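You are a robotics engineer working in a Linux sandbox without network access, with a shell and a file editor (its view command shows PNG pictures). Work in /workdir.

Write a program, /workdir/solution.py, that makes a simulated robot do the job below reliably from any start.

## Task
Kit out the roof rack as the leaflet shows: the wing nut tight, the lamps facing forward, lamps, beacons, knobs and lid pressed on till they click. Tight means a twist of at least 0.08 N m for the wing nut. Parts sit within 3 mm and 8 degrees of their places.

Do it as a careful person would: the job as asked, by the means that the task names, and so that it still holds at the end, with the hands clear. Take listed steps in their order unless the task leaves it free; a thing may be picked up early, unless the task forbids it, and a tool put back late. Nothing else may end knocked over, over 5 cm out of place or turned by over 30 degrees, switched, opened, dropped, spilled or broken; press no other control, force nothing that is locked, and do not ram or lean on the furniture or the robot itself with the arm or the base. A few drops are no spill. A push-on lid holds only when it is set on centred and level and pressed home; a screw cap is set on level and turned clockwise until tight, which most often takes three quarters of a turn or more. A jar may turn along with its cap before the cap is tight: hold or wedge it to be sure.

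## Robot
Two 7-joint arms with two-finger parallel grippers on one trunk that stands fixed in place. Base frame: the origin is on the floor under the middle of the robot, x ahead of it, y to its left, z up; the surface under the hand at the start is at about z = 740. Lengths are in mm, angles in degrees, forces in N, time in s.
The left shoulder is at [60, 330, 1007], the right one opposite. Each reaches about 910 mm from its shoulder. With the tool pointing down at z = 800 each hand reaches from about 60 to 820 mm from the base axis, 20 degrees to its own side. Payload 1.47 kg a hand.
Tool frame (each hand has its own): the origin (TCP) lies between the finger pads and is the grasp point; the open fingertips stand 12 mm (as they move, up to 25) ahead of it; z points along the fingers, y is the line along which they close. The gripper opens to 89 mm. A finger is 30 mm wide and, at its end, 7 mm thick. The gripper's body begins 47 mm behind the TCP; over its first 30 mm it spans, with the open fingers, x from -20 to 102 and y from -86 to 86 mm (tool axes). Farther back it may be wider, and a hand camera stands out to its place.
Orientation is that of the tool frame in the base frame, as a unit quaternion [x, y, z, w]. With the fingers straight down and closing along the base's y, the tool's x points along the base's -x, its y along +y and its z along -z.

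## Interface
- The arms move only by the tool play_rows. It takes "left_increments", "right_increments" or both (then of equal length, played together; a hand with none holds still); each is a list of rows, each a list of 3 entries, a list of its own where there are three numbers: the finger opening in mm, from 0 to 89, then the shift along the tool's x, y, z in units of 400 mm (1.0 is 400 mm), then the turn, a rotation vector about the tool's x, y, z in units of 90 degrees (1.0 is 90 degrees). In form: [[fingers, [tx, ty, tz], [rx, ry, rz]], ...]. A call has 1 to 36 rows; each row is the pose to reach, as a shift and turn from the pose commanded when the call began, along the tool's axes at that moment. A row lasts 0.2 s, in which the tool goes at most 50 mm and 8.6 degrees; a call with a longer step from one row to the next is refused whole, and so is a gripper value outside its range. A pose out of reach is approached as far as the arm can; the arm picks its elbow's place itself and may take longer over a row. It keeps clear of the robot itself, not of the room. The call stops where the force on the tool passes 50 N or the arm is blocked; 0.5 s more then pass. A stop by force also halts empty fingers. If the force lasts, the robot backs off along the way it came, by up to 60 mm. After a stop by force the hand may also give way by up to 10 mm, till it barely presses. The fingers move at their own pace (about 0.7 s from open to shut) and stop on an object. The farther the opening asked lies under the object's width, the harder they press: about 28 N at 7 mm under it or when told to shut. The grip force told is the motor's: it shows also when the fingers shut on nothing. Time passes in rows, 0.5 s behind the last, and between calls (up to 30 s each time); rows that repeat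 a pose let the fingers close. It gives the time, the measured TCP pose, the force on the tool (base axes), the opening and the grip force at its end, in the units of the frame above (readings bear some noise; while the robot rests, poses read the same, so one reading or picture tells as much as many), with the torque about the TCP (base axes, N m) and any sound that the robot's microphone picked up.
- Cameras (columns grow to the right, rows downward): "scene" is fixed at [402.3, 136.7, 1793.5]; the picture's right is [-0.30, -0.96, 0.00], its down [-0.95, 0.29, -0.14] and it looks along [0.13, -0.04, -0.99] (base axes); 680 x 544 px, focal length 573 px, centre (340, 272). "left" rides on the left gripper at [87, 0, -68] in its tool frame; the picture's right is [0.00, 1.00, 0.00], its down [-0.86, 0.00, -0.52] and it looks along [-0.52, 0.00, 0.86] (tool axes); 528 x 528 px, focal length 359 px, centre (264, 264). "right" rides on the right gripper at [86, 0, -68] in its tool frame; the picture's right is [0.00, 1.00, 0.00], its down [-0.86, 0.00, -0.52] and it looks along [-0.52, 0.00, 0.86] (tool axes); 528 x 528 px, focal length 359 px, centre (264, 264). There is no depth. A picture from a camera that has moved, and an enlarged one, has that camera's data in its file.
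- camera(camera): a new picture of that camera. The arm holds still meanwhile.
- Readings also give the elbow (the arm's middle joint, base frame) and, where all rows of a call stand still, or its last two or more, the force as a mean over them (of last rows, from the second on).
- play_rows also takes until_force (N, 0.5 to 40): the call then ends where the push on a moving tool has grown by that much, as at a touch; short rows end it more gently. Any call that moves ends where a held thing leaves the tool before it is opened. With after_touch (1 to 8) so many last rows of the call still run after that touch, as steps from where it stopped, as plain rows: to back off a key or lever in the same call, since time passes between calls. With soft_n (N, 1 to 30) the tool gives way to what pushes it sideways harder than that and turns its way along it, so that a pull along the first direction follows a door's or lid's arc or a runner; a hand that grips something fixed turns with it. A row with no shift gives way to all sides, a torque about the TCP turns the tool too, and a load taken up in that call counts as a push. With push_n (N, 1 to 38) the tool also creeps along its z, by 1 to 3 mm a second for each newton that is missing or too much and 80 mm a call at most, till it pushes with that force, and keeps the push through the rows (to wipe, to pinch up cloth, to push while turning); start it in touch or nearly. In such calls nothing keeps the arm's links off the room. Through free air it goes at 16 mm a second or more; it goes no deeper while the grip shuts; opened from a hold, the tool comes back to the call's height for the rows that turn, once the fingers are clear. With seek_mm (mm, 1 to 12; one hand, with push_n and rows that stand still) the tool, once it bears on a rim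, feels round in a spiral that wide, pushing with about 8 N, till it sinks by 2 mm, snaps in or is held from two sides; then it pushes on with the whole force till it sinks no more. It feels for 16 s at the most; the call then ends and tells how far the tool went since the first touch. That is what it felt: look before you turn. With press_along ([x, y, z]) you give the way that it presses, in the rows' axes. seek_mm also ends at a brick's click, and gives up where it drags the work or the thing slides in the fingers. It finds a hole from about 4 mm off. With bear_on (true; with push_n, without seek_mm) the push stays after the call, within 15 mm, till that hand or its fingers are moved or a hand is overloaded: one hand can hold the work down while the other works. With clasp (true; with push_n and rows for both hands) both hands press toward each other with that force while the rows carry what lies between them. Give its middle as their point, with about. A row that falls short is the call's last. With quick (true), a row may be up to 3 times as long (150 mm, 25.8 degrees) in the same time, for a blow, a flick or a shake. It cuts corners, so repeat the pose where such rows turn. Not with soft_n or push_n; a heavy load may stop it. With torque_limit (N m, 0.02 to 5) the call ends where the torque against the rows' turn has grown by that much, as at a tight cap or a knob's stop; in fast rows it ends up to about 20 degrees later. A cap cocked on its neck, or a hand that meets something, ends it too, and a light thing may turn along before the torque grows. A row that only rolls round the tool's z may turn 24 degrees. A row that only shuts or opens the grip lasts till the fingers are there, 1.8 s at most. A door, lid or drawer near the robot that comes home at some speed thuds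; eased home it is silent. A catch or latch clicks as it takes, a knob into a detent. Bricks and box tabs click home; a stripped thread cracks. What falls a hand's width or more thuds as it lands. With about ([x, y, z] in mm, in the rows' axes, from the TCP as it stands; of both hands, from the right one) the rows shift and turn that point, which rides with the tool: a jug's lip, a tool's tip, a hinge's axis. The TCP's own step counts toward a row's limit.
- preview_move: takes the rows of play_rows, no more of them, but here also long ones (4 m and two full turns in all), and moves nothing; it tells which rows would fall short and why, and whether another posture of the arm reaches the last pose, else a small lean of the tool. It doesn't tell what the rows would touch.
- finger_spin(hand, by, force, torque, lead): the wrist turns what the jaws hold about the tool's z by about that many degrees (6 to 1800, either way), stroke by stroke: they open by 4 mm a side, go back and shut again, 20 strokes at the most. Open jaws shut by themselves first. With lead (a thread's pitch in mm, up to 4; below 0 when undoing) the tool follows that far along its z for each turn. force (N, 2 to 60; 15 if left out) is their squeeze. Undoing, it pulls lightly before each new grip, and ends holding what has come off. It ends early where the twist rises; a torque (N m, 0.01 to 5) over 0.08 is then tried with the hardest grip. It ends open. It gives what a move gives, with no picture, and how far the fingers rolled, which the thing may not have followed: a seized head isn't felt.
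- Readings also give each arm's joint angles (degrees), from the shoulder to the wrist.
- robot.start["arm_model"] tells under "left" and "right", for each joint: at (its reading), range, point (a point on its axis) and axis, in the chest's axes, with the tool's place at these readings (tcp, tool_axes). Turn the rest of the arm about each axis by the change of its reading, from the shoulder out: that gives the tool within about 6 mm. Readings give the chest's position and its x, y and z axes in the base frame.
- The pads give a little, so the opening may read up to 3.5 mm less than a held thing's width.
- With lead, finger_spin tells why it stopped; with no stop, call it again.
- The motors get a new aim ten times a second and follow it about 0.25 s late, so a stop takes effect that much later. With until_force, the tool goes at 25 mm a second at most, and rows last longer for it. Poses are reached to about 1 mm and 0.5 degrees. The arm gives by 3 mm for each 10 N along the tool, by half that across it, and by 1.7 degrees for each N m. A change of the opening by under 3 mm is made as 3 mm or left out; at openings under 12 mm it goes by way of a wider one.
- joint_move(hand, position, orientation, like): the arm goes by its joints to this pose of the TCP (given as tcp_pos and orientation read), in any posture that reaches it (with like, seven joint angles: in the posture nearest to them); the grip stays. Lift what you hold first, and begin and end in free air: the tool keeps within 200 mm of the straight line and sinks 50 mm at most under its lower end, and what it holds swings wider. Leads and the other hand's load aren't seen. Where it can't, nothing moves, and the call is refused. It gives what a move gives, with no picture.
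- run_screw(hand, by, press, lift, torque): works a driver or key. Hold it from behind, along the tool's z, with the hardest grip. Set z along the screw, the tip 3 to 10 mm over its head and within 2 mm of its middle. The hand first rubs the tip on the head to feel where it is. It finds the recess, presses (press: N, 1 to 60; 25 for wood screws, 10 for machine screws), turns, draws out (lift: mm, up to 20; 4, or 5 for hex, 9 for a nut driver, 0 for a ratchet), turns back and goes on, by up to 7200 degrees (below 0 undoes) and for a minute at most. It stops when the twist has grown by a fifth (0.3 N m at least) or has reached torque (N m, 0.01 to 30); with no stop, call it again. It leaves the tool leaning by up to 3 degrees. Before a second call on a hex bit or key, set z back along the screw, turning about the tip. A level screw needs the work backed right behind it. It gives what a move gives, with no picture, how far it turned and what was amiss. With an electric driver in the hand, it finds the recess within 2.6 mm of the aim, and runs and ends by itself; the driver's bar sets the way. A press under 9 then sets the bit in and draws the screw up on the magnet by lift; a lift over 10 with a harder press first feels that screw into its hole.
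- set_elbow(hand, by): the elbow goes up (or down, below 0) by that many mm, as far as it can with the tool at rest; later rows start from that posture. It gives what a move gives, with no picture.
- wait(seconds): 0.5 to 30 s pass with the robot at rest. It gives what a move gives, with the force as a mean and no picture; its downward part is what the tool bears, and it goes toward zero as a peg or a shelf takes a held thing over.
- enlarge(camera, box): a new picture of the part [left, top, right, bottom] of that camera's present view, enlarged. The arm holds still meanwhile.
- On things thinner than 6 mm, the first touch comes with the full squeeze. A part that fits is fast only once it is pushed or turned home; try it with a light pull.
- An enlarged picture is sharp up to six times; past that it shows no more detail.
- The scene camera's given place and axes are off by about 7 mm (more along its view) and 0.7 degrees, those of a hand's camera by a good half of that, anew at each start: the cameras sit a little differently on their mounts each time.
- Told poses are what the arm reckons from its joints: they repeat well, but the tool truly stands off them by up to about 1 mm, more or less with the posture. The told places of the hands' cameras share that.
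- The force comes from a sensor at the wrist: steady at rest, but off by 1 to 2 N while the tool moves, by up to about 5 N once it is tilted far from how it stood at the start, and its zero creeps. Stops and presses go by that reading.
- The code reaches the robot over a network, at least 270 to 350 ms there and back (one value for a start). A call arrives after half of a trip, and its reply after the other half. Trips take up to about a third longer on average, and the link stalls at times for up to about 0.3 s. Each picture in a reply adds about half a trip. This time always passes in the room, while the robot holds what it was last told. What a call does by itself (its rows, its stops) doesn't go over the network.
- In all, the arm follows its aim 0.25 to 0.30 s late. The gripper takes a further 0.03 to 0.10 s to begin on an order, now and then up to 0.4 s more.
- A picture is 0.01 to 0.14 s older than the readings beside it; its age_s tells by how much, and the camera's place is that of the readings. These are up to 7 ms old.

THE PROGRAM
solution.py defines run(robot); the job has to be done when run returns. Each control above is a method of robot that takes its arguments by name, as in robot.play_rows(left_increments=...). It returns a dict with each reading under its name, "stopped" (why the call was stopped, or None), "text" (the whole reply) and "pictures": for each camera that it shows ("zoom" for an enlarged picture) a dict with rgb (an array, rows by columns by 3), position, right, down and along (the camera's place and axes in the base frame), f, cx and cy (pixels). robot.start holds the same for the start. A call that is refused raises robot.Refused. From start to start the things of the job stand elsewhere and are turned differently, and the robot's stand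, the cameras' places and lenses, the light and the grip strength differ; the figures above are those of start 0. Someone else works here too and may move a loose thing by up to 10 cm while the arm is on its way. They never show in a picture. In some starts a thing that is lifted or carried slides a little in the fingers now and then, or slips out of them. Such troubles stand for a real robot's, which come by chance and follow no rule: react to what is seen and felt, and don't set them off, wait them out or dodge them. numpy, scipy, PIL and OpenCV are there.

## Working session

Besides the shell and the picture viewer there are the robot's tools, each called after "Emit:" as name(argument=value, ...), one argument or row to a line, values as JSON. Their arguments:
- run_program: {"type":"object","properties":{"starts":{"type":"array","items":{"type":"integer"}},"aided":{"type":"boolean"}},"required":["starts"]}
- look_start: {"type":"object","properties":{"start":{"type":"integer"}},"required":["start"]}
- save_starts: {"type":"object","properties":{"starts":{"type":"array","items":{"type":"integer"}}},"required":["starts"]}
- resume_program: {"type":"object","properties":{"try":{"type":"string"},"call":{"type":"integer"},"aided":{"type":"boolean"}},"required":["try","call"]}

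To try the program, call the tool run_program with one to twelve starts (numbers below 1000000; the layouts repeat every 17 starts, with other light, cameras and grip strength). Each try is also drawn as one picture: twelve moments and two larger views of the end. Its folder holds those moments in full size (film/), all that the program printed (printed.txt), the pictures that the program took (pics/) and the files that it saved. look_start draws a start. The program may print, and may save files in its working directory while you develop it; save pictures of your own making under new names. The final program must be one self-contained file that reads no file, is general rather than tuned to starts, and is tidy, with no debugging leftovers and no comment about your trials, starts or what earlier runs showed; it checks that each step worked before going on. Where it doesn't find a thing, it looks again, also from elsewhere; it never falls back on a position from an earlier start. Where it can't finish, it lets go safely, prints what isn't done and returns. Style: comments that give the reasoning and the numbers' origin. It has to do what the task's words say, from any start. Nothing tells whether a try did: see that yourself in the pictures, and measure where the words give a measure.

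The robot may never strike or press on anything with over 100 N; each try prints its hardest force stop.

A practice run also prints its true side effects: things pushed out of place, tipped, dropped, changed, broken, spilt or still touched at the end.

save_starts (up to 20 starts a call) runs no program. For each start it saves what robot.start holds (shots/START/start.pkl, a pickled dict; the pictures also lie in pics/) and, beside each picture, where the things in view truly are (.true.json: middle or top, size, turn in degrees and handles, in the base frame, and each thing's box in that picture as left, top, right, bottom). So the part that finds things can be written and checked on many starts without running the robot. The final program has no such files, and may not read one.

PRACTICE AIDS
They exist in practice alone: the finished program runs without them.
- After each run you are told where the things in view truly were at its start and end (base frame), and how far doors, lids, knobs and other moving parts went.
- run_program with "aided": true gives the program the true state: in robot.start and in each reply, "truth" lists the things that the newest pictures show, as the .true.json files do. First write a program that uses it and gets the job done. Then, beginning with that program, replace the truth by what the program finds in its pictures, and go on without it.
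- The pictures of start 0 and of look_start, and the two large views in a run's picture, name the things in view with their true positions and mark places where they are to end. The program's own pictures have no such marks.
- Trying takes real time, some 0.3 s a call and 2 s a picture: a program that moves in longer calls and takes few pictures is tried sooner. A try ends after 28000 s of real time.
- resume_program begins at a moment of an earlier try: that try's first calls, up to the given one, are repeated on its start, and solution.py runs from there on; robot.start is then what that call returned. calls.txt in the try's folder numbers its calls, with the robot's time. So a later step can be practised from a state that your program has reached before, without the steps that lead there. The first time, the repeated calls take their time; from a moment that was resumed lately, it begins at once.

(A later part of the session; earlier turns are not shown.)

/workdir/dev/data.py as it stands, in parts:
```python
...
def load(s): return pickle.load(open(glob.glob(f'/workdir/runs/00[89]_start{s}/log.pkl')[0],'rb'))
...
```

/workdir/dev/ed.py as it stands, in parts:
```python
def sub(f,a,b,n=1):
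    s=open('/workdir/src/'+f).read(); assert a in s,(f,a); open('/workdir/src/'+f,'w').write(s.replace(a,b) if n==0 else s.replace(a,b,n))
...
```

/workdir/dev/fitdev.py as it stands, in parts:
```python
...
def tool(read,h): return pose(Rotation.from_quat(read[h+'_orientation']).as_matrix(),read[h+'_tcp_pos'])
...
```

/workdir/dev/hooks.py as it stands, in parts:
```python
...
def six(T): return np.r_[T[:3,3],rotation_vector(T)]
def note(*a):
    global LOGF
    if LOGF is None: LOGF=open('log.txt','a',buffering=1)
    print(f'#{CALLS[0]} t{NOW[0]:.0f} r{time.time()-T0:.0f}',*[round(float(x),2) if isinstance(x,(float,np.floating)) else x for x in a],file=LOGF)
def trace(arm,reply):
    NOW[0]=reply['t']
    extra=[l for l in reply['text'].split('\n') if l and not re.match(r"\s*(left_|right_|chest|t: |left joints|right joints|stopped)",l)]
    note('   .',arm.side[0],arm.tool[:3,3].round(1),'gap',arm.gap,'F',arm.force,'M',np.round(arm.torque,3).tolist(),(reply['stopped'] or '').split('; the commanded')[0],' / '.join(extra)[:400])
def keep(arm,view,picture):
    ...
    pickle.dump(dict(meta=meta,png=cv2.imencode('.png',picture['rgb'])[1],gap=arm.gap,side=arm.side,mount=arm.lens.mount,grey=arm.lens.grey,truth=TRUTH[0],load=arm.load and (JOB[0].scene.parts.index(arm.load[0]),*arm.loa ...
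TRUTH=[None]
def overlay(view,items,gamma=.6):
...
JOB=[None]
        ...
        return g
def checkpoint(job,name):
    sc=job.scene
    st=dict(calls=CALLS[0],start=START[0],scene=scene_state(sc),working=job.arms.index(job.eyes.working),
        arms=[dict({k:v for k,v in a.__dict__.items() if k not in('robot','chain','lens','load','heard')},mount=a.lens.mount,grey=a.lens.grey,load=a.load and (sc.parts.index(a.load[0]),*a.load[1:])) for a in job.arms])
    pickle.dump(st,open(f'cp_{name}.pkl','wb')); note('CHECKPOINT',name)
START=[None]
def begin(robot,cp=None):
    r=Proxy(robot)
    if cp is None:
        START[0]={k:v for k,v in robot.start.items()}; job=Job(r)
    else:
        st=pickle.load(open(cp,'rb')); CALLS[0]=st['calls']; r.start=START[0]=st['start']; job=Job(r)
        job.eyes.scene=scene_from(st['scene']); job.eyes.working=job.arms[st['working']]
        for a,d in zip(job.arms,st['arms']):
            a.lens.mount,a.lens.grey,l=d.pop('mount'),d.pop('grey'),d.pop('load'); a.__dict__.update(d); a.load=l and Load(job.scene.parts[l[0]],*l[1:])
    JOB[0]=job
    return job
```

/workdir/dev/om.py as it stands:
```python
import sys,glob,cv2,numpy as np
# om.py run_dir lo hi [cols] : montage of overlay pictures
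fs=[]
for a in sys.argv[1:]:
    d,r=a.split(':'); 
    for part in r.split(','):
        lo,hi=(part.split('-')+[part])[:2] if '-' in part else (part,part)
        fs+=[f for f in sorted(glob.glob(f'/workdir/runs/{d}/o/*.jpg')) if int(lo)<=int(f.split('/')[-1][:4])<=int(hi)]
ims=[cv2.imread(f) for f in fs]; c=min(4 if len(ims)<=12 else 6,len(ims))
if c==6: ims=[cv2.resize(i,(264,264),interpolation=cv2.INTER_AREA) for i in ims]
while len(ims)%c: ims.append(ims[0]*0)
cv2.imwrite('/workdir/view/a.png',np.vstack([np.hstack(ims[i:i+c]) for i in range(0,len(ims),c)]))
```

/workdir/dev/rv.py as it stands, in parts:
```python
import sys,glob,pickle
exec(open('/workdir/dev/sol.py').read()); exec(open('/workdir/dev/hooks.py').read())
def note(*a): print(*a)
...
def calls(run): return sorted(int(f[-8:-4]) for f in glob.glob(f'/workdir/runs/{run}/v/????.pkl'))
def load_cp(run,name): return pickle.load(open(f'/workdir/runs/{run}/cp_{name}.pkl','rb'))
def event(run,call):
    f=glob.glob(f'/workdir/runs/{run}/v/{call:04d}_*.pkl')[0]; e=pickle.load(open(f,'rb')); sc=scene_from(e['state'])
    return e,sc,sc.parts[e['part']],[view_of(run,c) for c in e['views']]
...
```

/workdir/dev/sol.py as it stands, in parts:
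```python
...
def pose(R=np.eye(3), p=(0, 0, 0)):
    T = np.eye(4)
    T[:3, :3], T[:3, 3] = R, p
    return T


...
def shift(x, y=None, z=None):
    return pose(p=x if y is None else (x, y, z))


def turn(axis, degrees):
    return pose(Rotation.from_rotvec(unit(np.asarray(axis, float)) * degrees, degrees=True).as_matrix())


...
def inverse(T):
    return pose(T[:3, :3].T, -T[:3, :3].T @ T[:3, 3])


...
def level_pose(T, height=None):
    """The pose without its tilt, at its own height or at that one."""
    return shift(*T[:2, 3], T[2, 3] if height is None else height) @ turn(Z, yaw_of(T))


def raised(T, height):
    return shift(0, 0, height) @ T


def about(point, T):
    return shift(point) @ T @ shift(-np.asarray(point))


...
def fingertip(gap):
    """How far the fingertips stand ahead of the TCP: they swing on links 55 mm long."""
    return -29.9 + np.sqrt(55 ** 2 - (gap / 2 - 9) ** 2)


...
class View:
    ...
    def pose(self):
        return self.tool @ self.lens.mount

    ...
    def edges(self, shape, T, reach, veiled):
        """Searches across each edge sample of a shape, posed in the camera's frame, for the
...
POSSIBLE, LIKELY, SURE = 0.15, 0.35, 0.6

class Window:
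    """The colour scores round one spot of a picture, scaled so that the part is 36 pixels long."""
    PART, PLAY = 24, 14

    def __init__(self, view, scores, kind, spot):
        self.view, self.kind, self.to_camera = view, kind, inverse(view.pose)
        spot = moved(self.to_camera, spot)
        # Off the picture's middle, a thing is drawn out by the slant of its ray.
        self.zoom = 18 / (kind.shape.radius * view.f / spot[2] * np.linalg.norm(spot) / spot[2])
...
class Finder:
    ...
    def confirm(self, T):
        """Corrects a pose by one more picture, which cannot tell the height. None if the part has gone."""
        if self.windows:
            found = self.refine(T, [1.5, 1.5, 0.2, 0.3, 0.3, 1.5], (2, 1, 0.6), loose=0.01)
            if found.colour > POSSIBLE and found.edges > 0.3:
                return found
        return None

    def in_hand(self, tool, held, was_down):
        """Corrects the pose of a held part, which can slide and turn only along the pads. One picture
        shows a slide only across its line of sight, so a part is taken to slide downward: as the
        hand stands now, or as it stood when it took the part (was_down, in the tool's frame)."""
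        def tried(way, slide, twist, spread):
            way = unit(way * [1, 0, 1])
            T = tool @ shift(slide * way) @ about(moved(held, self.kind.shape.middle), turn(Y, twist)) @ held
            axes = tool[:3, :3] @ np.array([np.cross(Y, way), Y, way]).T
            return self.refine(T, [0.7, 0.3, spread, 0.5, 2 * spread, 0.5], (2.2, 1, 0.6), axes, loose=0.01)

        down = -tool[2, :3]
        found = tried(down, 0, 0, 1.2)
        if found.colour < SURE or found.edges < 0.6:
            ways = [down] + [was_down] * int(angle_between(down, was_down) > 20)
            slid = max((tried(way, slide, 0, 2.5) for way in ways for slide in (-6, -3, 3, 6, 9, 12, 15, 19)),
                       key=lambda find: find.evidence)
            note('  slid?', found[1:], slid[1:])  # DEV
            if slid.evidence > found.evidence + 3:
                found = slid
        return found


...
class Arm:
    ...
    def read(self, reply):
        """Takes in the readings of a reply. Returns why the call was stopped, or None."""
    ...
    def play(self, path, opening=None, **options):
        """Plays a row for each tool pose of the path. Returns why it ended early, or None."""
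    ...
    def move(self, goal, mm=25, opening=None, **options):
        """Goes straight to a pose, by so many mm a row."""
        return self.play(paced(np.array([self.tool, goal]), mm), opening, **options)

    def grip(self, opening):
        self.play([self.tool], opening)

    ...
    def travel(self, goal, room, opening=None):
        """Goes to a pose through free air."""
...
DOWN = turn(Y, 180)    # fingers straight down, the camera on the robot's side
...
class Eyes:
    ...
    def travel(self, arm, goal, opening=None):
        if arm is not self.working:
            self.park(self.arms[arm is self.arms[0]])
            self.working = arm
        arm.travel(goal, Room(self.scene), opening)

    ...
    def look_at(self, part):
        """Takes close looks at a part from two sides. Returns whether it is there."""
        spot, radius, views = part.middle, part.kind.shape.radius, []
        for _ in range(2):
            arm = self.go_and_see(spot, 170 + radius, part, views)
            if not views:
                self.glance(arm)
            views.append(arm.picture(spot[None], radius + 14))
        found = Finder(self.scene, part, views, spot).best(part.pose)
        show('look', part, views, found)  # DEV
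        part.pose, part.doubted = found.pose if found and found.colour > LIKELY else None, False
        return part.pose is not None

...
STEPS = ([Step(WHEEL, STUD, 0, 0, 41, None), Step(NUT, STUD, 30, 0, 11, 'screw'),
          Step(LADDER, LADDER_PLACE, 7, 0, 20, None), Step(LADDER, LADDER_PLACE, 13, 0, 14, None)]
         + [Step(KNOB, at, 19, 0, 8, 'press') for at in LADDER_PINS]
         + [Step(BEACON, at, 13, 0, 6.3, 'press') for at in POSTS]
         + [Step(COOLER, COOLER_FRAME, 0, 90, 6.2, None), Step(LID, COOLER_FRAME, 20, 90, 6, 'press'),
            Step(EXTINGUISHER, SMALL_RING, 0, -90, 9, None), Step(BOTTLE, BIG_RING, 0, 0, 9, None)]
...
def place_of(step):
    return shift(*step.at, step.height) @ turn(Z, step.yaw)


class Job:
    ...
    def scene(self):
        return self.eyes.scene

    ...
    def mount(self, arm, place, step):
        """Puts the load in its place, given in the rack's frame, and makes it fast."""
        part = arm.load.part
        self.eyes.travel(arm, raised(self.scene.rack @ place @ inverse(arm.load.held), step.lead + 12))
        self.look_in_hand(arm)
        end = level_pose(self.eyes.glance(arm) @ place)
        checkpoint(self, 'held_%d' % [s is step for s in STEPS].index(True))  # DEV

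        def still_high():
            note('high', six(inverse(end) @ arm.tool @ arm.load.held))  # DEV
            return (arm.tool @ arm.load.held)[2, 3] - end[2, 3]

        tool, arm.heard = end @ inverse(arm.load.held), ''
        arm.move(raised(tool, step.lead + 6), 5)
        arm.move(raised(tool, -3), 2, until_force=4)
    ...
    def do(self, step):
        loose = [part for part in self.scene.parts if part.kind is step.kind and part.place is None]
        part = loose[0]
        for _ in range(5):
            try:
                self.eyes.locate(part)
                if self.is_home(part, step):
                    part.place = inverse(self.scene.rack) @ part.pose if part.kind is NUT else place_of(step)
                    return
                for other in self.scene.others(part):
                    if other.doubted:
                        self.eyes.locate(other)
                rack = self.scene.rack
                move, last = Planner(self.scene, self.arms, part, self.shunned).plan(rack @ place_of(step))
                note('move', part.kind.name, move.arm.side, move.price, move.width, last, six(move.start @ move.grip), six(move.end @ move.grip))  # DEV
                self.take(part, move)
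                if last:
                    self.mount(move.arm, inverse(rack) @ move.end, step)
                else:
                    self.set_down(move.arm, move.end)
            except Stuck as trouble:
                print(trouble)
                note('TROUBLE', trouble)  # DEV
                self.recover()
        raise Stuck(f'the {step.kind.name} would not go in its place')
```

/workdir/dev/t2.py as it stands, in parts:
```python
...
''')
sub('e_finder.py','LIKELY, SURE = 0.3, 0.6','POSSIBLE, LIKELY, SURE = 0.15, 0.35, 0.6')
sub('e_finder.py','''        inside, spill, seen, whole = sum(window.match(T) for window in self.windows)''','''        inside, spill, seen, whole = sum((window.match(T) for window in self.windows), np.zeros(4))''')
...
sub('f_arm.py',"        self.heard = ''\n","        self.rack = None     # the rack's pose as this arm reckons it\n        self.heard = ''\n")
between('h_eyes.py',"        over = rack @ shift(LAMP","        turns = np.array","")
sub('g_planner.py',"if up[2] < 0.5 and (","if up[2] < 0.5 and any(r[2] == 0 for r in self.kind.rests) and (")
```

```bash
cd /workdir; grep -v '    \. ' runs/013_start0/log.txt | cut -c1-260; python3 dev/om.py 013_start0:70-110
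```

```text
#74 t190 r244 glance 74 [0. 0. 0. 0. 0. 0.] 0.0 0.0
#77 t197 r257 look wing nut [75, 77] [465.04 354.34 756.47] tilt 90.0 yaw 106 c0.57 e0.81  ('wing nut', [2.0, 0.3, 1.5], 90, 106.0)
#77 t197 r257 home? wing nut [-215.5   254.4   -43.35  -76.25   57.03  -56.99]
#77 t197 r258 move wing nut left 28.54 31.8 False [476.87 357.83 780.27 159.11  22.93 -65.91] [ 674.93  287.98  779.14  114.64 -114.64   23.32]
#79 t205 r270 hover wing nut [79] none  
#79 t205 r270 TROUBLE the wing nut is no longer where it was
#82 t210 r278 glance 82 [0. 0. 0. 0. 0. 0.] 0.0 0.0
#85 t217 r290 look wing nut [83, 85] [465.09 354.22 756.56] tilt 90.0 yaw 106 c0.53 e0.80  ('wing nut', [2.1, 0.2, 1.6], 90, 106.0)
#85 t217 r290 home? wing nut [-215.44  254.28  -43.26  -76.24   57.06  -57.01]
#85 t217 r291 move wing nut left 28.5 31.8 False [478.96 358.29 778.24 159.13  22.89 -65.91] [ 674.93  285.22  780.31  114.64 -114.64   23.32]
#87 t224 r302 hover wing nut [87] none  
#87 t224 r302 TROUBLE the wing nut is no longer where it was
#90 t229 r309 glance 90 [0. 0. 0. 0. 0. 0.] 0.0 0.0
#93 t236 r323 look wing nut [91, 93] [465.06 354.21 756.63] tilt 90.0 yaw 106 c0.54 e0.80  ('wing nut', [2.1, 0.2, 1.6], 90, 106.0)
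#93 t236 r323 home? wing nut [-215.48  254.26  -43.18  -76.26   57.03  -56.98]
#93 t236 r324 move wing nut left 28.36 31.8 False [478.92 358.29 778.31 159.11  22.94 -65.91] [ 674.93  285.22  780.31  114.64 -114.64   23.32]
#95 t244 r334 hover wing nut [95] none  
#95 t244 r334 TROUBLE the wing nut is no longer where it was
#98 t249 r342 glance 98 [0. 0. 0. 0. 0. 0.] 0.0 0.0
#101 t256 r354 look wing nut [99, 101] [464.99 354.37 756.51] tilt 90.0 yaw 106 c0.56 e0.80  ('wing nut', [2.0, 0.4, 1.5], 90, 106.0)
#101 t256 r354 home? wing nut [-215.55  254.42  -43.31  -76.25   57.04  -57.  ]
#101 t256 r355 move wing nut left 28.52 31.8 False [476.82 357.85 780.31 159.12  22.91 -65.91] [ 674.93  287.98  779.14  114.64 -114.64   23.32]
#103 t263 r366 hover wing nut [103] none  
#103 t263 r366 TROUBLE the wing nut is no longer where it was
#106 t268 r373 glance 106 [0. 0. 0. 0. 0. 0.] 0.0 0.0
#109 t275 r385 look wing nut [107, 109] [464.93 354.2  756.51] tilt 90.0 yaw 106 c0.54 e0.81  ('wing nut', [1.9, 0.2, 1.5], 90, 106.0)
#109 t275 r385 home? wing nut [-215.6   254.26  -43.31  -76.24   57.06  -57.01]
#109 t275 r386 move wing nut left 28.52 31.8 False [476.77 357.68 780.31 159.13  22.89 -65.91] [ 674.93  287.98  779.14  114.64 -114.64   23.32]
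#111 t282 r397 hover wing nut [111] [465.43 354.35 756.19] tilt 89.9 yaw 106 c0.18 e0.78 [ 0.5   0.14 -0.32  0.07 -0.1  -0.03] ('wing nut', [2.4, 0.3, 1.2], 90, 106.0)
#117 t295 r418   slid? (np.float64(0.44291796810678413), np.float64(0.9309642321570375), np.float64(106.04376483930467)) (np.float64(0.4389406287703861), np.float64(0.9399910319777225), np.float64(106.86758543586775))
#117 t295 r418 held wing nut [117] [674.81 270.73 782.69] tilt 21.6 yaw 0 c0.44 e0.93 [-0.48  0.07  0.41  0.12  0.52 -0.22] ('wing nut', [0.8, -0.3, 1.7], 22, 1.0)
#119 t300 r427 set down [-0.39 -0.1   0.84]
```

View /workdir/view/a.png

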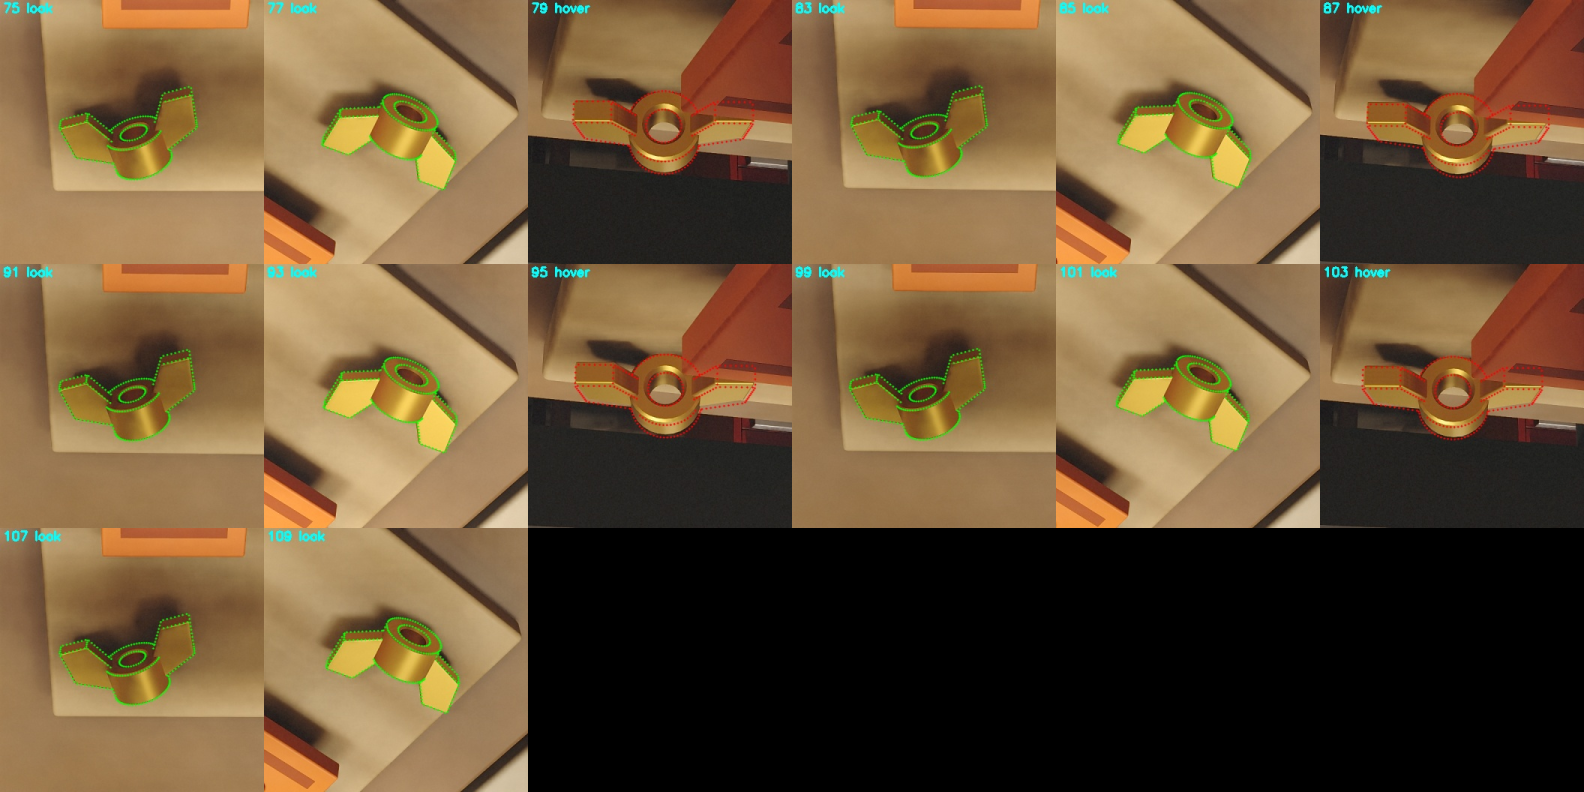

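```bash
cd /workdir; cat > /tmp/e3.py <<'EOF'
import sys; sys.path.insert(0,'/workdir/dev')
from ed import *
sub('e_finder.py','''class Window:''','''def credit(found):
    """How far a find in enlarged pictures can be trusted. Shade may hide a part's colour, but
    wood grain and shadows do not give more than half of its edges."""
    return 0 if found is None else found.colour + 1.5 * max(found.edges - 0.55, 0)


class Window:''')
sub('e_finder.py',"if found.colour > POSSIBLE and found.edges > 0.3:","if credit(found) > POSSIBLE and found.edges > 0.3:")
sub('e_finder.py',"if found.colour < SURE or found.edges < 0.6:","if credit(found) < SURE or found.edges < 0.6:")
sub('h_eyes.py',"found.pose if found and found.colour > LIKELY else None","found.pose if credit(found) > LIKELY else None")
sub('i_job.py',"for _ in range(5):\n            try:\n","for _ in range(6):\n            try:\n                checkpoint(self)  # DEV\n")
sub('i_job.py',"checkpoint(self, 'held_%d' % [s is step for s in STEPS].index(True))","checkpoint(self)")
EOF
python3 /tmp/e3.py; ./build.sh
python3 - <<'EOF'
s=open('/workdir/dev/hooks.py').read()
s=s.replace("def checkpoint(job,name):\n    sc=job.scene\n","def checkpoint(job,name=None):\n    sc=job.scene; name=name or str(CALLS[0])\n    if not os.path.exists('cp_start.pkl'): pickle.dump(START[0],open('cp_start.pkl','wb'))\n")
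s=s.replace("calls=CALLS[0],start=START[0],","calls=CALLS[0],")
s=s.replace("; note('CHECKPOINT',name)","")
s=s.replace("st=pickle.load(open(cp,'rb')); CALLS[0]","st=pickle.load(open(cp,'rb')); st['start']=st.get('start') or pickle.load(open(os.path.dirname(cp)+'/cp_start.pkl','rb')); CALLS[0]")
s=s.replace("def note(*a):\n","def tidy(x):\n    return round(float(x),2) if isinstance(x,(float,np.floating)) else type(x)(map(tidy,x)) if type(x) in (tuple,list) else x\ndef note(*a):\n")
s=s.replace("*[round(float(x),2) if isinstance(x,(float,np.floating)) else x for x in a]","*map(tidy,a)")
open('/workdir/dev/hooks.py','w').write(s)
s=open('/workdir/dev/rv.py').read()
s=s.replace("def load_cp(run,name): return pickle.load(open(f'/workdir/runs/{run}/cp_{name}.pkl','rb'))","def load_cp(run,name):\n    st=pickle.load(open(f'/workdir/runs/{run}/cp_{name}.pkl','rb')); st['start']=st.get('start') or pickle.load(open(f'/workdir/runs/{run}/cp_start.pkl','rb')); return st\ndef trace(*a): pass")
open('/workdir/dev/rv.py','w').write(s)
EOF
cat > solution.py <<'EOF'
exec(open('/workdir/dev/sol.py').read()); exec(open('/workdir/dev/hooks.py').read())
def run(robot):
    job=begin(robot,'/workdir/runs/012_start0/cp_wheel.pkl')
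    job.do(STEPS[1])
    checkpoint(job)
EOF
```

```text
(no output)
```

Emit:
resume_program(
  try="012_start0",
  call=72,
  aided=true,
)

```text
start 0: the program crashed; ended at 958 s after 330 calls; force stops 0; side effects: none; picture: runs/014_start0/film.png
truly, at the start (base frame, mm): model jerry can middle [422.0, -47.0, 763.0], turned 66.0 degrees; model jerry can middle [532.0, -260.0, 763.0], turned -6.0 degrees; model jerry can middle [589.0, -71.0, 772.0], turned 72.0 degrees; model cooler middle [736.0, 189.0, 762.0], turned -156.0 degrees; model gas bottle middle [688.0, -161.0, 772.0], turned 32.0 degrees; model fire extinguisher middle [786.0, 24.0, 763.0], turned -174.0 degrees; spare wheel middle [780.0, 351.0, 762.0], turned -158.0 degrees; sand ladder middle [547.0, 345.0, 762.0], turned -90.0 degrees; sand ladder middle [547.0, 283.0, 762.0], turned -90.0 degrees; cooler lid middle [698.0, -84.0, 755.0], turned -47.0 degrees; wing nut middle [463.0, 354.0, 755.0], turned 106.0 degrees; ladder knob middle [415.0, 66.0, 746.0], turned 115.0 degrees; ladder knob middle [499.0, 231.0, 755.0], turned 27.0 degrees; beacon middle [468.0, -67.0, 757.0], turned -149.0 degrees; beacon middle [453.0, 267.0, 757.0], turned -132.0 degrees; spot lamp middle [432.0, -100.0, 748.0], turned -164.0 degrees
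truly, at the end (base frame, mm): model jerry can middle [422.0, -47.0, 763.0], turned 66.0 degrees; model jerry can middle [532.0, -260.0, 763.0], turned -6.0 degrees; model jerry can middle [589.0, -71.0, 772.0], turned 72.0 degrees; model cooler middle [736.0, 189.0, 762.0], turned -156.0 degrees; model gas bottle middle [688.0, -161.0, 772.0], turned 32.0 degrees; model fire extinguisher middle [786.0, 24.0, 763.0], turned -174.0 degrees; spare wheel middle [652.0, 105.0, 784.0], turned 85.0 degrees; sand ladder middle [547.0, 345.0, 762.0], turned -90.0 degrees; sand ladder middle [547.0, 283.0, 762.0], turned -90.0 degrees; cooler lid middle [698.0, -84.0, 755.0], turned -47.0 degrees; wing nut middle [653.0, 106.0, 809.0], turned -156.0 degrees; ladder knob middle [415.0, 66.0, 746.0], turned 115.0 degrees; ladder knob middle [499.0, 231.0, 755.0], turned 27.0 degrees; beacon middle [468.0, -67.0, 757.0], turned -149.0 degrees; beacon middle [452.0, 267.0, 757.0], turned -132.0 degrees; spot lamp middle [432.0, -100.0, 748.0], turned -164.0 degrees
the wing nut is nowhere to be seen
the wing nut is nowhere to be seen
the wing nut is nowhere to be seen
the wing nut is nowhere to be seen
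Traceback (most recent call last):
  File "solution.py", line 4, in run
    job.do(STEPS[1])
    ~~~~~~^^^^^^^^^^
  File "<string>", line 1813, in do
<run_path>.Stuck: the wing nut would not go in its place
```

```bash
cd /workdir; awk -F'[# ]' '$2>=80 && $2<=135' runs/014_start0/log.txt | cut -c1-250; grep stroke runs/014_start0/log.txt | cut -c1-200
```

```text
#80 t208 r32    . l [477.4 357.8 801.7] gap 38.4 F [-0.8 -0.5 -0.3] M [0.07, -0.07, 0.03]  
#81 t210 r35    . l [477.2 357.8 780.1] gap 38.4 F [-0.3 -0.4 -0.4] M [0.05, -0.02, 0.03]  
#82 t212 r38    . l [477.2 357.8 780.2] gap 32.0 F [-0.2 -0.4 -0.4] M [0.06, -0.01, 0.02]  
#83 t214 r41    . l [477.3 357.7 801.7] gap 32.0 F [ 0.  -0.7 -0.6] M [0.08, 0.0, -0.01]  
#84 t218 r46    . l [675.2 288.9 804.7] gap 32.0 F [-0.2 -0.1 -0.7] M [-0.03, -0.04, 0.03]  
#85 t218 r47 held wing nut [85] [676.11 271.05 784.15] tilt 21.0 yaw -0 c0.46 e0.91 [-0.01 -0.04  0.99 -0.28  0.99  0.35] ('wing nut', [1.1, 0.1, 2.1], 22, -1.0)
#86 t221 r50    . l [673.6 287.5 785.4] gap 32.0 F [-0.1  0.  -0.5] M [-0.01, -0.01, 0.03]  
#87 t223 r55    . l [673.9 287.6 781.7] gap 32.0 F [-0.2 -0.1  0.2] M [0.01, -0.03, 0.04] stopped in row 7 (left hand): the force on the tool changed by as much as was asked 
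#87 t223 r55 set down [-0.82 -0.39  1.34]
#88 t225 r58    . l [673.9 287.6 781.6] gap 38.8 F [-0.2 -0.2 -0.3] M [0.01, -0.01, 0.03]  
#89 t227 r60    . l [673.8 287.7 807. ] gap 38.8 F [-0.1  0.  -0.3] M [-0.03, 0.0, 0.02]  
#90 t229 r63    . l [648.3 261.9 849.3] gap 88.8 F [-0.2 -0.4  0. ] M [0.06, -0.02, 0.02]  
#91 t229 r64 glance 91 [ 0.59  0.57  0.09  0.   -0.01 -0.13] 0.53 21.33
#91 t229 r65 gone wing nut [674.09 270.23 760.05] -0.38
#93 t235 r71    . l [685.  270.1 852.7] gap 88.8 F [-0.2 -0.5 -0.3] M [0.08, -0.02, 0.01]  
#94 t235 r73 look wing nut [92, 94] [674.94 274.14 757.57] tilt 0.0 yaw -2 c0.16 e0.84  ('wing nut', [0.9, 1.1, 0.6], 0, -2.0)
#94 t235 r73 home? wing nut [  2.01 176.61 -50.16   0.04   0.    -1.82]
#94 t235 r73 move wing nut left 8.3 14.0 True [674.94 274.14 778.04 179.98  -2.95   0.  ] [672.77  97.59 828.32 179.96  -0.08   0.  ]
#95 t238 r76    . l [674.5 274.8 809.8] gap 88.8 F [ 0.  -0.3  0.2] M [0.05, -0.01, 0.0]  
#96 t238 r77 hover wing nut [96] [675.06 273.87 757.57] tilt 0.0 yaw 178 c0.32 e0.88 [ 0.12 -0.27  0.    0.   -0.02 -0.07] ('wing nut', [1.1, 0.9, 0.6], 0, -2.0)
#97 t240 r81    . l [673.5 273.4 800.4] gap 21.2 F [-0.3 -0.1  0. ] M [0.02, -0.05, 0.01]  
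#98 t242 r83    . l [673.7 274.1 777.9] gap 21.2 F [-0.2 -0.7 -0.1] M [0.1, -0.03, 0.02]  
#99 t244 r87    . l [673.6 274.  778. ] gap 12.8 F [-0.3 -0.4 -0.1] M [0.07, -0.05, 0.01]  
#100 t246 r90    . l [673.3 273.9 800.5] gap 12.8 F [-0.1 -0.4 -0.1] M [0.07, -0.01, 0.01]  
#101 t248 r95    . l [671.7  97.7 851.3] gap 12.8 F [ 0.  -0.7  0. ] M [0.12, -0.01, 0.01]  
#102 t248 r97   slid? (0.0, 0.0, 0.0) (0.0, 0.0, 0.0)
#102 t248 r97 held wing nut [102] [672.15  97.21 831.09] tilt 0.1 yaw 180 c0.00 e0.00 [-0.  0.  0.  0.  0.  0.] ('wing nut', [1.2, 0.2, 0.1], 0, 0.0)
#103 t248 r99 glance 103 [ 0.57 -0.01  0.   -0.06 -0.05  0.03] 0.76 852.26
#104 t251 r102    . l [672.5  97.7 844.5] gap 12.8 F [-0.6 -0.6 -0.2] M [0.1, -0.1, 0.01]  
#105 t253 r108    . l [672.5  97.3 834.1] gap 12.8 F [-0.4 -0.3  0.2] M [0.06, -0.07, 0.01] stopped in row 8 (left hand): the force on the tool changed by as much as was asked 
#105 t253 r108 high [ 0.8   0.25  5.75 -0.11 -0.    0.25]
#106 t256 r114    . l [672.5  97.3 834. ] gap 12.8 F [-2.2  0.2  3.3] M [0.06, -0.04, 0.01]  
#107 t261 r131    . l [673.1  97.6 833.4] gap 12.8 F [ 0.  -0.5  3.9] M [0.04, 0.02, 0.03]  
#107 t261 r131 stroke 0 [673.33  97.43 805.09  -0.34  -0.46   2.18] None
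#108 t263 r135    . l [673.2  97.6 833.5] gap 44.0 F [-0.2 -0.3 -0.2] M [0.04, -0.02, 0.01]  
#109 t269 r146    . l [671.5  97.9 830.4] gap 44.0 F [-0.5 -0.5  0. ] M [0.09, -0.08, 0.0]  
#110 t271 r149    . l [671.5  97.6 830.4] gap 13.2 F [-0.1 -0.9  0.2] M [0.04, -0.05, 0.01]  
#111 t276 r169    . l [673.9  97.5 829.5] gap 13.2 F [ 4.  -1.5  3.3] M [0.09, -0.1, 0.02]  
#111 t276 r169 stroke 1 [674.7   97.29 801.2   -0.46  -1.6    2.18] None
#112 t279 r175    . l [673.9  97.1 830. ] gap 43.6 F [-0.5 -0.4  0.1] M [0.07, -0.09, 0.01]  
#113 t284 r183    . l [664.7  99.3 824.8] gap 43.6 F [-0.3 -0.3 -0.1] M [0.07, -0.02, 0.01]  
#114 t286 r188    . l [665.   98.8 825.1] gap 13.2 F [-0.1 -0.7 -0.4] M [0.08, -0.05, 0.02]  
#115 t292 r206    . l [664.8  96.6 824.5] gap 12.8 F [ 3.6 -3.7  4.1] M [0.08, 0.01, 0.04]  
#115 t292 r206 stroke 2 [666.22  96.34 796.22  -0.57  -2.86   2.06] None
#116 t294 r209    . l [664.7  96.6 824.4] gap 44.0 F [ 0.3 -0.3  0.1] M [0.05, 0.04, 0.01]  
#117 t300 r221    . l [659.8 103.8 822.6] gap 42.4 F [-1.9 -2.2  6.3] M [0.07, -0.03, -0.13]  
#118 t301 r225    . l [659.9 100.3 823.8] gap 13.6 F [-1.2 -6.1  6.8] M [-0.01, 0.0, 0.0]  
#119 t308 r243    . l [654.7 102.9 823.4] gap 12.8 F [-2.9 -2.8  3.7] M [-0.01, 0.04, 0.02]  
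#119 t308 r243 stroke 3 [656.34 102.82 795.13  -0.23  -3.33   2.18] None
#120 t310 r249    . l [654.6 103.1 823.7] gap 44.0 F [-0.3 -0.4  1.1] M [0.14, 0.03, 0.03]  
#121 t316 r262    . l [663.7 100.  823.8] gap 44.4 F [-1.7 -1.5  4.2] M [-0.05, -0.03, -0.05]  
#122 t318 r265    . l [664.7 101.9 825.1] gap 12.8 F [ 1.3 -0.4  3.2] M [0.04, -0.02, 0.0]  
#123 t324 r281    . l [659.2 102.5 824.4] gap 12.8 F [-4.6  1.6  3.1] M [0.07, 0.02, 0.03]  
#123 t324 r281 stroke 4 [660.67 102.59 796.12   0.11  -2.98   2.52] None
#124 t326 r284    . l [659.1 102.6 824.2] gap 44.0 F [-0.3 -0.2  0. ] M [0.04, -0.04, 0.0]  
#125 t331 r291    . l [668.3 100.1 824.7] gap 44.0 F [-0.3 -0.4 -0.1] M [0.07, -0.05, 0.0]  
#126 t332 r295    . l [669.1 101.4 825.1] gap 12.8 F [0.5 2.  0.8] M [0.1, -0.08, 0.01]  
#127 t338 r317    . l [664.7  99.2 824.7] gap 12.8 F [-3.9  1.8  3.4] M [0.11, 0.05, 0.02]  
#127 t338 r317 stroke 5 [666.29  99.17 796.43  -0.11  -3.21   1.83] None
#128 t340 r319    . l [664.6  99.2 824.6] gap 44.0 F [-0.6 -0.4 -0.1] M [0.08, -0.08, 0.01]  
#129 t345 r336    . l [667.2 103.8 823.7] gap 44.0 F [-0.2 -0.1  2.5] M [-0.01, -0.03, -0.03]  
#130 t348 r343    . l [666.9 100.9 824.5] gap 12.8 F [ 1.2 -3.9  2.1] M [-0.07, -0.05, 0.01]  
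#131 t353 r364    . l [666.2 103.3 823.9] gap 12.8 F [ 4.3 -2.4  3. ] M [0.0, -0.17, 0.03]  
#131 t353 r364 stroke 6 [667.9  103.05 795.64  -0.57  -3.44   2.52] None
#132 t355 r370    . l [665.9 103.  824. ] gap 44.0 F [-0.5 -0.9  0.3] M [0.08, 0.0, 0.02]  
#133 t360 r385    . l [660.3 103.1 823.6] gap 44.8 F [-4.7 -1.1  8. ] M [-0.13, -0.01, -0.18]  
#134 t362 r393    . l [660.7 103.1 823.8] gap 13.2 F [-2.  -3.   6.9] M [0.01, -0.02, -0.02]  
#135 t370 r424    . l [659.5 104.2 823.9] gap 12.8 F [ 5.1 -2.9  4.7] M [0.0, -0.1, 0.03]  
#135 t370 r424 stroke 7 [661.77 103.91 795.68  -0.69  -4.59   2.41] None
#107 t261 r131 stroke 0 [673.33  97.43 805.09  -0.34  -0.46   2.18] None
#111 t276 r169 stroke 1 [674.7   97.29 801.2   -0.46  -1.6    2.18] None
#115 t292 r206 stroke 2 [666.22  96.34 796.22  -0.57  -2.86   2.06] None
#119 t308 r243 stroke 3 [656.34 102.82 795.13  -0.23  -3.33   2.18] None
#123 t324 r281 stroke 4 [660.67 102.59 796.12   0.11  -2.98   2.52] None
#127 t338 r317 stroke 5 [666.29  99.17 796.43  -0.11  -3.21   1.83] None
#131 t353 r364 stroke 6 [667.9  103.05 795.64  -0.57  -3.44   2.52] None
#135 t370 r424 stroke 7 [661.77 103.91 795.68  -0.69  -4.59   2.41] None
#139 t387 r480 stroke 8 [654.88 104.55 795.73  -0.23  -5.84   2.41] None
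#143 t405 r520 stroke 9 [646.31  97.61 796.05  -0.92  -6.08   2.29] None
#147 t420 r566 stroke 10 [641.28 110.31 797.33   0.11  -5.84   2.18] None
#151 t432 r589 stroke 11 [646.67  98.97 797.53   5.61  -3.83 116.07] stopped in row 10 (left hand): the torque grew by the amount asked; the commanded pose is now the measured one
```

```bash
cd /workdir; python3 - <<'EOF'
s=open('/workdir/dev/hooks.py').read()
s=s.replace("'gap',arm.gap,","'tilt',(arm.tool[:2,2]*57.3).round(1),'gap',arm.gap,*(['J',np.degrees(arm.joints).round().astype(int)] if VERBOSE else []),")
s=s.replace("TRUTH=[None]","TRUTH=[None]; VERBOSE=False")
open('/workdir/dev/hooks.py','w').write(s)
EOF
cat > solution.py <<'EOF'
exec(open('/workdir/dev/sol.py').read()); exec(open('/workdir/dev/hooks.py').read())
VERBOSE=True
def run(robot):
    job=begin(robot,'/workdir/runs/012_start0/cp_wheel.pkl')
    arm=job.arms[0]
    T=shift(672,97,880)@turn(Z,180)@DOWN
    job.eyes.travel(arm,T,44)
    def roll(a,n):
        r=job.arms[0].robot.play_rows(left_increments=[[44,[0,0,0],[0,0,a*(k+1)/n/90]] for k in range(n)]); arm.read(r)
    for k in range(2):
        roll(178,22); roll(-178,22)
    for k in range(2):
        roll(180,8); roll(-180,8)
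    note('own')
    for k in range(2):
        axis=arm.tool[:3,3]+[.7,0,0]
        for s in -1,1:
            here=arm.tool
            arm.play([about(axis, turn(Z, s*angle)) @ here for angle in np.arange(1, 23) * 178 / 22])
    print(arm.heard[-900:])
EOF
```

```text
(no output)
```

Emit:
resume_program(
  try="012_start0",
  call=72,
)

```text
start 0: the program ran to its end; ended at 243 s after 13 calls; force stops 0; side effects: none; picture: runs/015_start0/film.png
truly, at the start (base frame, mm): model jerry can middle [422.0, -47.0, 763.0], turned 66.0 degrees; model jerry can middle [532.0, -260.0, 763.0], turned -6.0 degrees; model jerry can middle [589.0, -71.0, 772.0], turned 72.0 degrees; model cooler middle [736.0, 189.0, 762.0], turned -156.0 degrees; model gas bottle middle [688.0, -161.0, 772.0], turned 32.0 degrees; model fire extinguisher middle [786.0, 24.0, 763.0], turned -174.0 degrees; spare wheel middle [780.0, 351.0, 762.0], turned -158.0 degrees; sand ladder middle [547.0, 345.0, 762.0], turned -90.0 degrees; sand ladder middle [547.0, 283.0, 762.0], turned -90.0 degrees; cooler lid middle [698.0, -84.0, 755.0], turned -47.0 degrees; wing nut middle [463.0, 354.0, 755.0], turned 106.0 degrees; ladder knob middle [415.0, 66.0, 746.0], turned 115.0 degrees; ladder knob middle [499.0, 231.0, 755.0], turned 27.0 degrees; beacon middle [468.0, -67.0, 757.0], turned -149.0 degrees; beacon middle [453.0, 267.0, 757.0], turned -132.0 degrees; spot lamp middle [432.0, -100.0, 748.0], turned -164.0 degrees
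truly, at the end (base frame, mm): model jerry can middle [422.0, -47.0, 763.0], turned 66.0 degrees; model jerry can middle [532.0, -260.0, 763.0], turned -6.0 degrees; model jerry can middle [589.0, -71.0, 772.0], turned 72.0 degrees; model cooler middle [736.0, 189.0, 762.0], turned -156.0 degrees; model gas bottle middle [688.0, -161.0, 772.0], turned 32.0 degrees; model fire extinguisher middle [786.0, 24.0, 763.0], turned -174.0 degrees; spare wheel middle [672.0, 98.0, 784.0], turned -98.0 degrees; sand ladder middle [547.0, 345.0, 762.0], turned -90.0 degrees; sand ladder middle [547.0, 283.0, 762.0], turned -90.0 degrees; cooler lid middle [698.0, -84.0, 755.0], turned -47.0 degrees; wing nut middle [463.0, 354.0, 755.0], turned 106.0 degrees; ladder knob middle [415.0, 66.0, 746.0], turned 115.0 degrees; ladder knob middle [499.0, 231.0, 755.0], turned 27.0 degrees; beacon middle [468.0, -67.0, 757.0], turned -149.0 degrees; beacon middle [453.0, 267.0, 757.0], turned -132.0 degrees; spot lamp middle [432.0, -100.0, 748.0], turned -164.0 degrees
0, -360.0]
chest position: [0.0, 0.0, 1007.1]
chest axes: [[1.0, 0.0, 0.0], [0.0, 1.0, 0.0], [0.0, 0.0, 1.0]]t: 242.7
left_tcp_pos: [671.4, 96.8, 879.6]
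left_orientation: [1.0, -0.001, -0.002, 0.001]
left_contact_force: [0.0, -0.1, 0.1]
left_wrist_torque: [0.02, 0.0, 0.01]
left_finger_gap: 43.6
left_gripper_force: 0.0
left_joint angles: [45.5, 48.4, -40.1, 70.4, 30.6, 71.8, 5.6]
left_elbow: [255.9, 178.0, 1171.9]
right_tcp_pos: [270.2, -511.4, 1048.1]
right_orientation: [1.0, -0.002, -0.002, -0.001]
right_contact_force: [-0.1, 0.2, -0.5]
right_wrist_torque: [-0.03, -0.03, 0.0]
right_finger_gap: 0.0
right_gripper_force: 20.0
right_joint angles: [-5.6, -44.9, -24.0, 137.1, -16.7, 85.6, -21.5]
right_elbow: [-114.2, -333.9, 1248.0]
left joints allow a turn about the tool's z of: [200.0, -180.0]
chest position: [0.0, 0.0, 1007.1]
chest axes: [[1.0, 0.0, 0.0], [0.0, 1.0, 0.0], [0.0, 0.0, 1.0]]
```

```bash
cd /workdir; cat runs/015_start0/log.txt | cut -c1-200; grep -A1 glance runs/014_start0/log.txt | grep -v '    \. \|^--' | sed -n 5,30p | cut -c1-150
```

```text
#72 t0 r0    . l [ 433.2  164.8 1045.6] tilt [0.1 0. ] gap 88.8 J [  40  -14  -14  119   -4   75 -153] F [0. 0. 0.] M [0.0, 0.0, 0.0]  
#72 t0 r0    . r [ 371.1 -124.  1081.5] tilt [0. 0.] gap 88.8 J [  61  -22  -22  118   -8   83 -139] F [0. 0. 0.] M [0.0, 0.0, 0.0]  
#73 t189 r3    . l [670.8  96.3 879.7] tilt [-0.1 -0.1] gap 43.6 J [ 45  48 -39  71  30  71   6] F [-0.2 -0.8  0.2] M [0.1, -0.02, 0.0]  
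#74 t194 r8    . l [671.6  96.8 879.6] tilt [-0.2  0.2] gap 43.6 J [  28   42  -10   71    7   67 -161] F [-0.2 -0.5 -0.1] M [0.08, -0.03, 0.01]  
#75 t200 r13    . l [671.5  96.8 879.3] tilt [-0.2  0. ] gap 43.6 J [ 45  48 -40  70  30  72   6] F [ 0.1 -0.1 -0.1] M [0.04, 0.02, 0.0]  
#76 t205 r19    . l [671.2  96.7 879.8] tilt [-0.3  0.2] gap 43.6 J [  27   42   -9   72    7   67 -161] F [-0.1 -0.1  0.1] M [0.02, 0.0, 0.01]  
#77 t210 r25    . l [671.3  96.6 880. ] tilt [-0.1 -0.2] gap 43.6 J [ 46  48 -41  71  31  72   5] F [0.1 0.2 0. ] M [-0.02, 0.02, 0.01]  
#78 t213 r28    . l [671.   96.1 879.6] tilt [ 0.1 -0.2] gap 43.6 J [  27   42  -10   72    7   67 -163] F [-0.3 -0.7 -0.1] M [0.12, -0.04, 0.01]  
#79 t216 r30    . l [671.2  96.3 880.1] tilt [-0.3 -0.1] gap 43.6 J [ 45  48 -40  70  30  72   6] F [-0.7 -0.4  0. ] M [0.05, -0.1, 0.01]  
#80 t218 r33    . l [671.3  97.  879.6] tilt [-0.1  0.1] gap 43.6 J [  26   42   -8   72    6   67 -163] F [ 0.1 -0.4  0.2] M [0.06, 0.01, 0.02]  
#81 t221 r36    . l [671.5  97.  879.5] tilt [-0.5 -0.1] gap 43.6 J [ 45  49 -40  70  31  72   6] F [-0.2 -0.2 -0.1] M [0.05, -0.02, 0.01]  
#81 t221 r36 own
#82 t226 r42    . l [673.   96.9 879.6] tilt [0.7 0.1] gap 43.6 J [  28   42  -10   73    7   66 -161] F [-0.3 -0.2  0. ] M [0.04, -0.05, 0.02]  
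#83 t232 r47    . l [671.2  97.  880. ] tilt [-0.2 -0.2] gap 43.6 J [ 45  48 -40  71  30  72   6] F [-0.5 -0.3  0. ] M [0.05, -0.08, 0.01]  
#84 t237 r51    . l [672.3  96.6 879.5] tilt [0.7 0.1] gap 43.6 J [  27   41   -9   73    6   66 -161] F [-0.2 -0.6  0. ] M [0.09, -0.03, 0.0]  
#85 t243 r56    . l [671.4  96.8 879.6] tilt [-0.2 -0.1] gap 43.6 J [ 46  48 -40  70  31  72   6] F [ 0.  -0.1  0.1] M [0.02, 0.0, 0.01]  
#155 t437 r600 glance 155 [-0.25 -0.33 -1.66 -0.09 -0.03 -0.39] 0.22 1468.05
#155 t437 r601   wide [-8.51  6.13  3.82  0.27  0.09 -0.4 ] 0.34 1455.22
```

```bash
cd /workdir
cat > solution.py <<'EOF'
exec(open('/workdir/dev/sol.py').read()); exec(open('/workdir/dev/hooks.py').read())
def nut(tag):
    r=JOB[0].arms[0].robot.enlarge(camera='left',box=[132,132,396,396]); cv2.imwrite(f'n{CALLS[0]}.png',r['pictures']['zoom']['rgb'][...,::-1])
    note(tag,[{k:v for k,v in t.items() if k not in('box','size','handles')} for t in TRUTH[0] if t['name'] in('wing nut',)])
def run(robot):
    job=begin(robot,'/workdir/runs/014_start0/cp_103.pkl')
    arm=job.arms[0]; held=arm.load.held
    end=job.scene.rack@place_of(STEPS[1])@turn(Z,180)
    tool=end@inverse(held)
    arm.move(raised(tool,14),5); arm.move(raised(tool,-3),2,until_force=4)
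    N=level_pose(arm.tool@held); note('high',six(inverse(end)@N))
    arm.load=None; arm.grip(40); nut('set')
    axis=N[:3,3]
    start=shift(0,0,10+fingertip(7))@N@pose(inverse(held)[:3,:3])
    for k in range(16):
        arm.move(start,5); arm.grip(7)
        stopped=arm.play([about(axis,turn(Z,-a))@start for a in np.arange(1,23)*178/22],torque_limit=0.12)
        if stopped: break
        arm.grip(40); here=arm.tool
        if k%2==0: nut(k)
        start=raised(start,-0.3)
        arm.play([about(axis,turn(Z,-a))@start for a in np.linspace(178,0,10)[1:]]) if 0 else arm.play([here@turn(Z,-a) for a in np.arange(1,9)*178/8])
    nut('end'); arm.play([arm.tool]*4); arm.grip(40); nut('open')
EOF
```

```text
(no output)
```

Emit:
resume_program(
  try="014_start0",
  call=103,
  aided=true,
)

```text
start 0: the program ran to its end; ended at 406 s after 72 calls; force stops 0; side effects: none; picture: runs/016_start0/film.png
truly, at the start (base frame, mm): model jerry can middle [422.0, -47.0, 763.0], turned 66.0 degrees; model jerry can middle [532.0, -260.0, 763.0], turned -6.0 degrees; model jerry can middle [589.0, -71.0, 772.0], turned 72.0 degrees; model cooler middle [736.0, 189.0, 762.0], turned -156.0 degrees; model gas bottle middle [688.0, -161.0, 772.0], turned 32.0 degrees; model fire extinguisher middle [786.0, 24.0, 763.0], turned -174.0 degrees; spare wheel middle [780.0, 351.0, 762.0], turned -158.0 degrees; sand ladder middle [547.0, 345.0, 762.0], turned -90.0 degrees; sand ladder middle [547.0, 283.0, 762.0], turned -90.0 degrees; cooler lid middle [698.0, -84.0, 755.0], turned -47.0 degrees; wing nut middle [463.0, 354.0, 755.0], turned 106.0 degrees; ladder knob middle [415.0, 66.0, 746.0], turned 115.0 degrees; ladder knob middle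 [499.0, 231.0, 755.0], turned 27.0 degrees; beacon middle [468.0, -67.0, 757.0], turned -149.0 degrees; beacon middle [453.0, 267.0, 757.0], turned -132.0 degrees; spot lamp middle [432.0, -100.0, 748.0], turned -164.0 degrees
truly, at the end (base frame, mm): model jerry can middle [422.0, -47.0, 763.0], turned 66.0 degrees; model jerry can middle [532.0, -260.0, 763.0], turned -6.0 degrees; model jerry can middle [589.0, -71.0, 772.0], turned 72.0 degrees; model cooler middle [736.0, 189.0, 762.0], turned -156.0 degrees; model gas bottle middle [688.0, -161.0, 772.0], turned 32.0 degrees; spare wheel middle [672.0, 98.0, 784.0], turned -98.0 degrees; sand ladder middle [547.0, 345.0, 762.0], turned -90.0 degrees; sand ladder middle [547.0, 283.0, 762.0], turned -90.0 degrees; cooler lid middle [698.0, -84.0, 755.0], turned -47.0 degrees; wing nut middle [672.0, 98.0, 807.0], turned 6.0 degrees; ladder knob middle [415.0, 66.0, 746.0], turned 115.0 degrees; ladder knob middle [499.0, 231.0, 755.0], turned 27.0 degrees; beacon middle [468.0, -67.0, 757.0], turned -149.0 degrees; beacon middle [453.0, 267.0, 757.0], turned -132.0 degrees; spot lamp middle [432.0, -100.0, 748.0], turned -164.0 degrees; spot lamp middle [712.0, -205.0, 757.0], turned -8.0 degrees
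```

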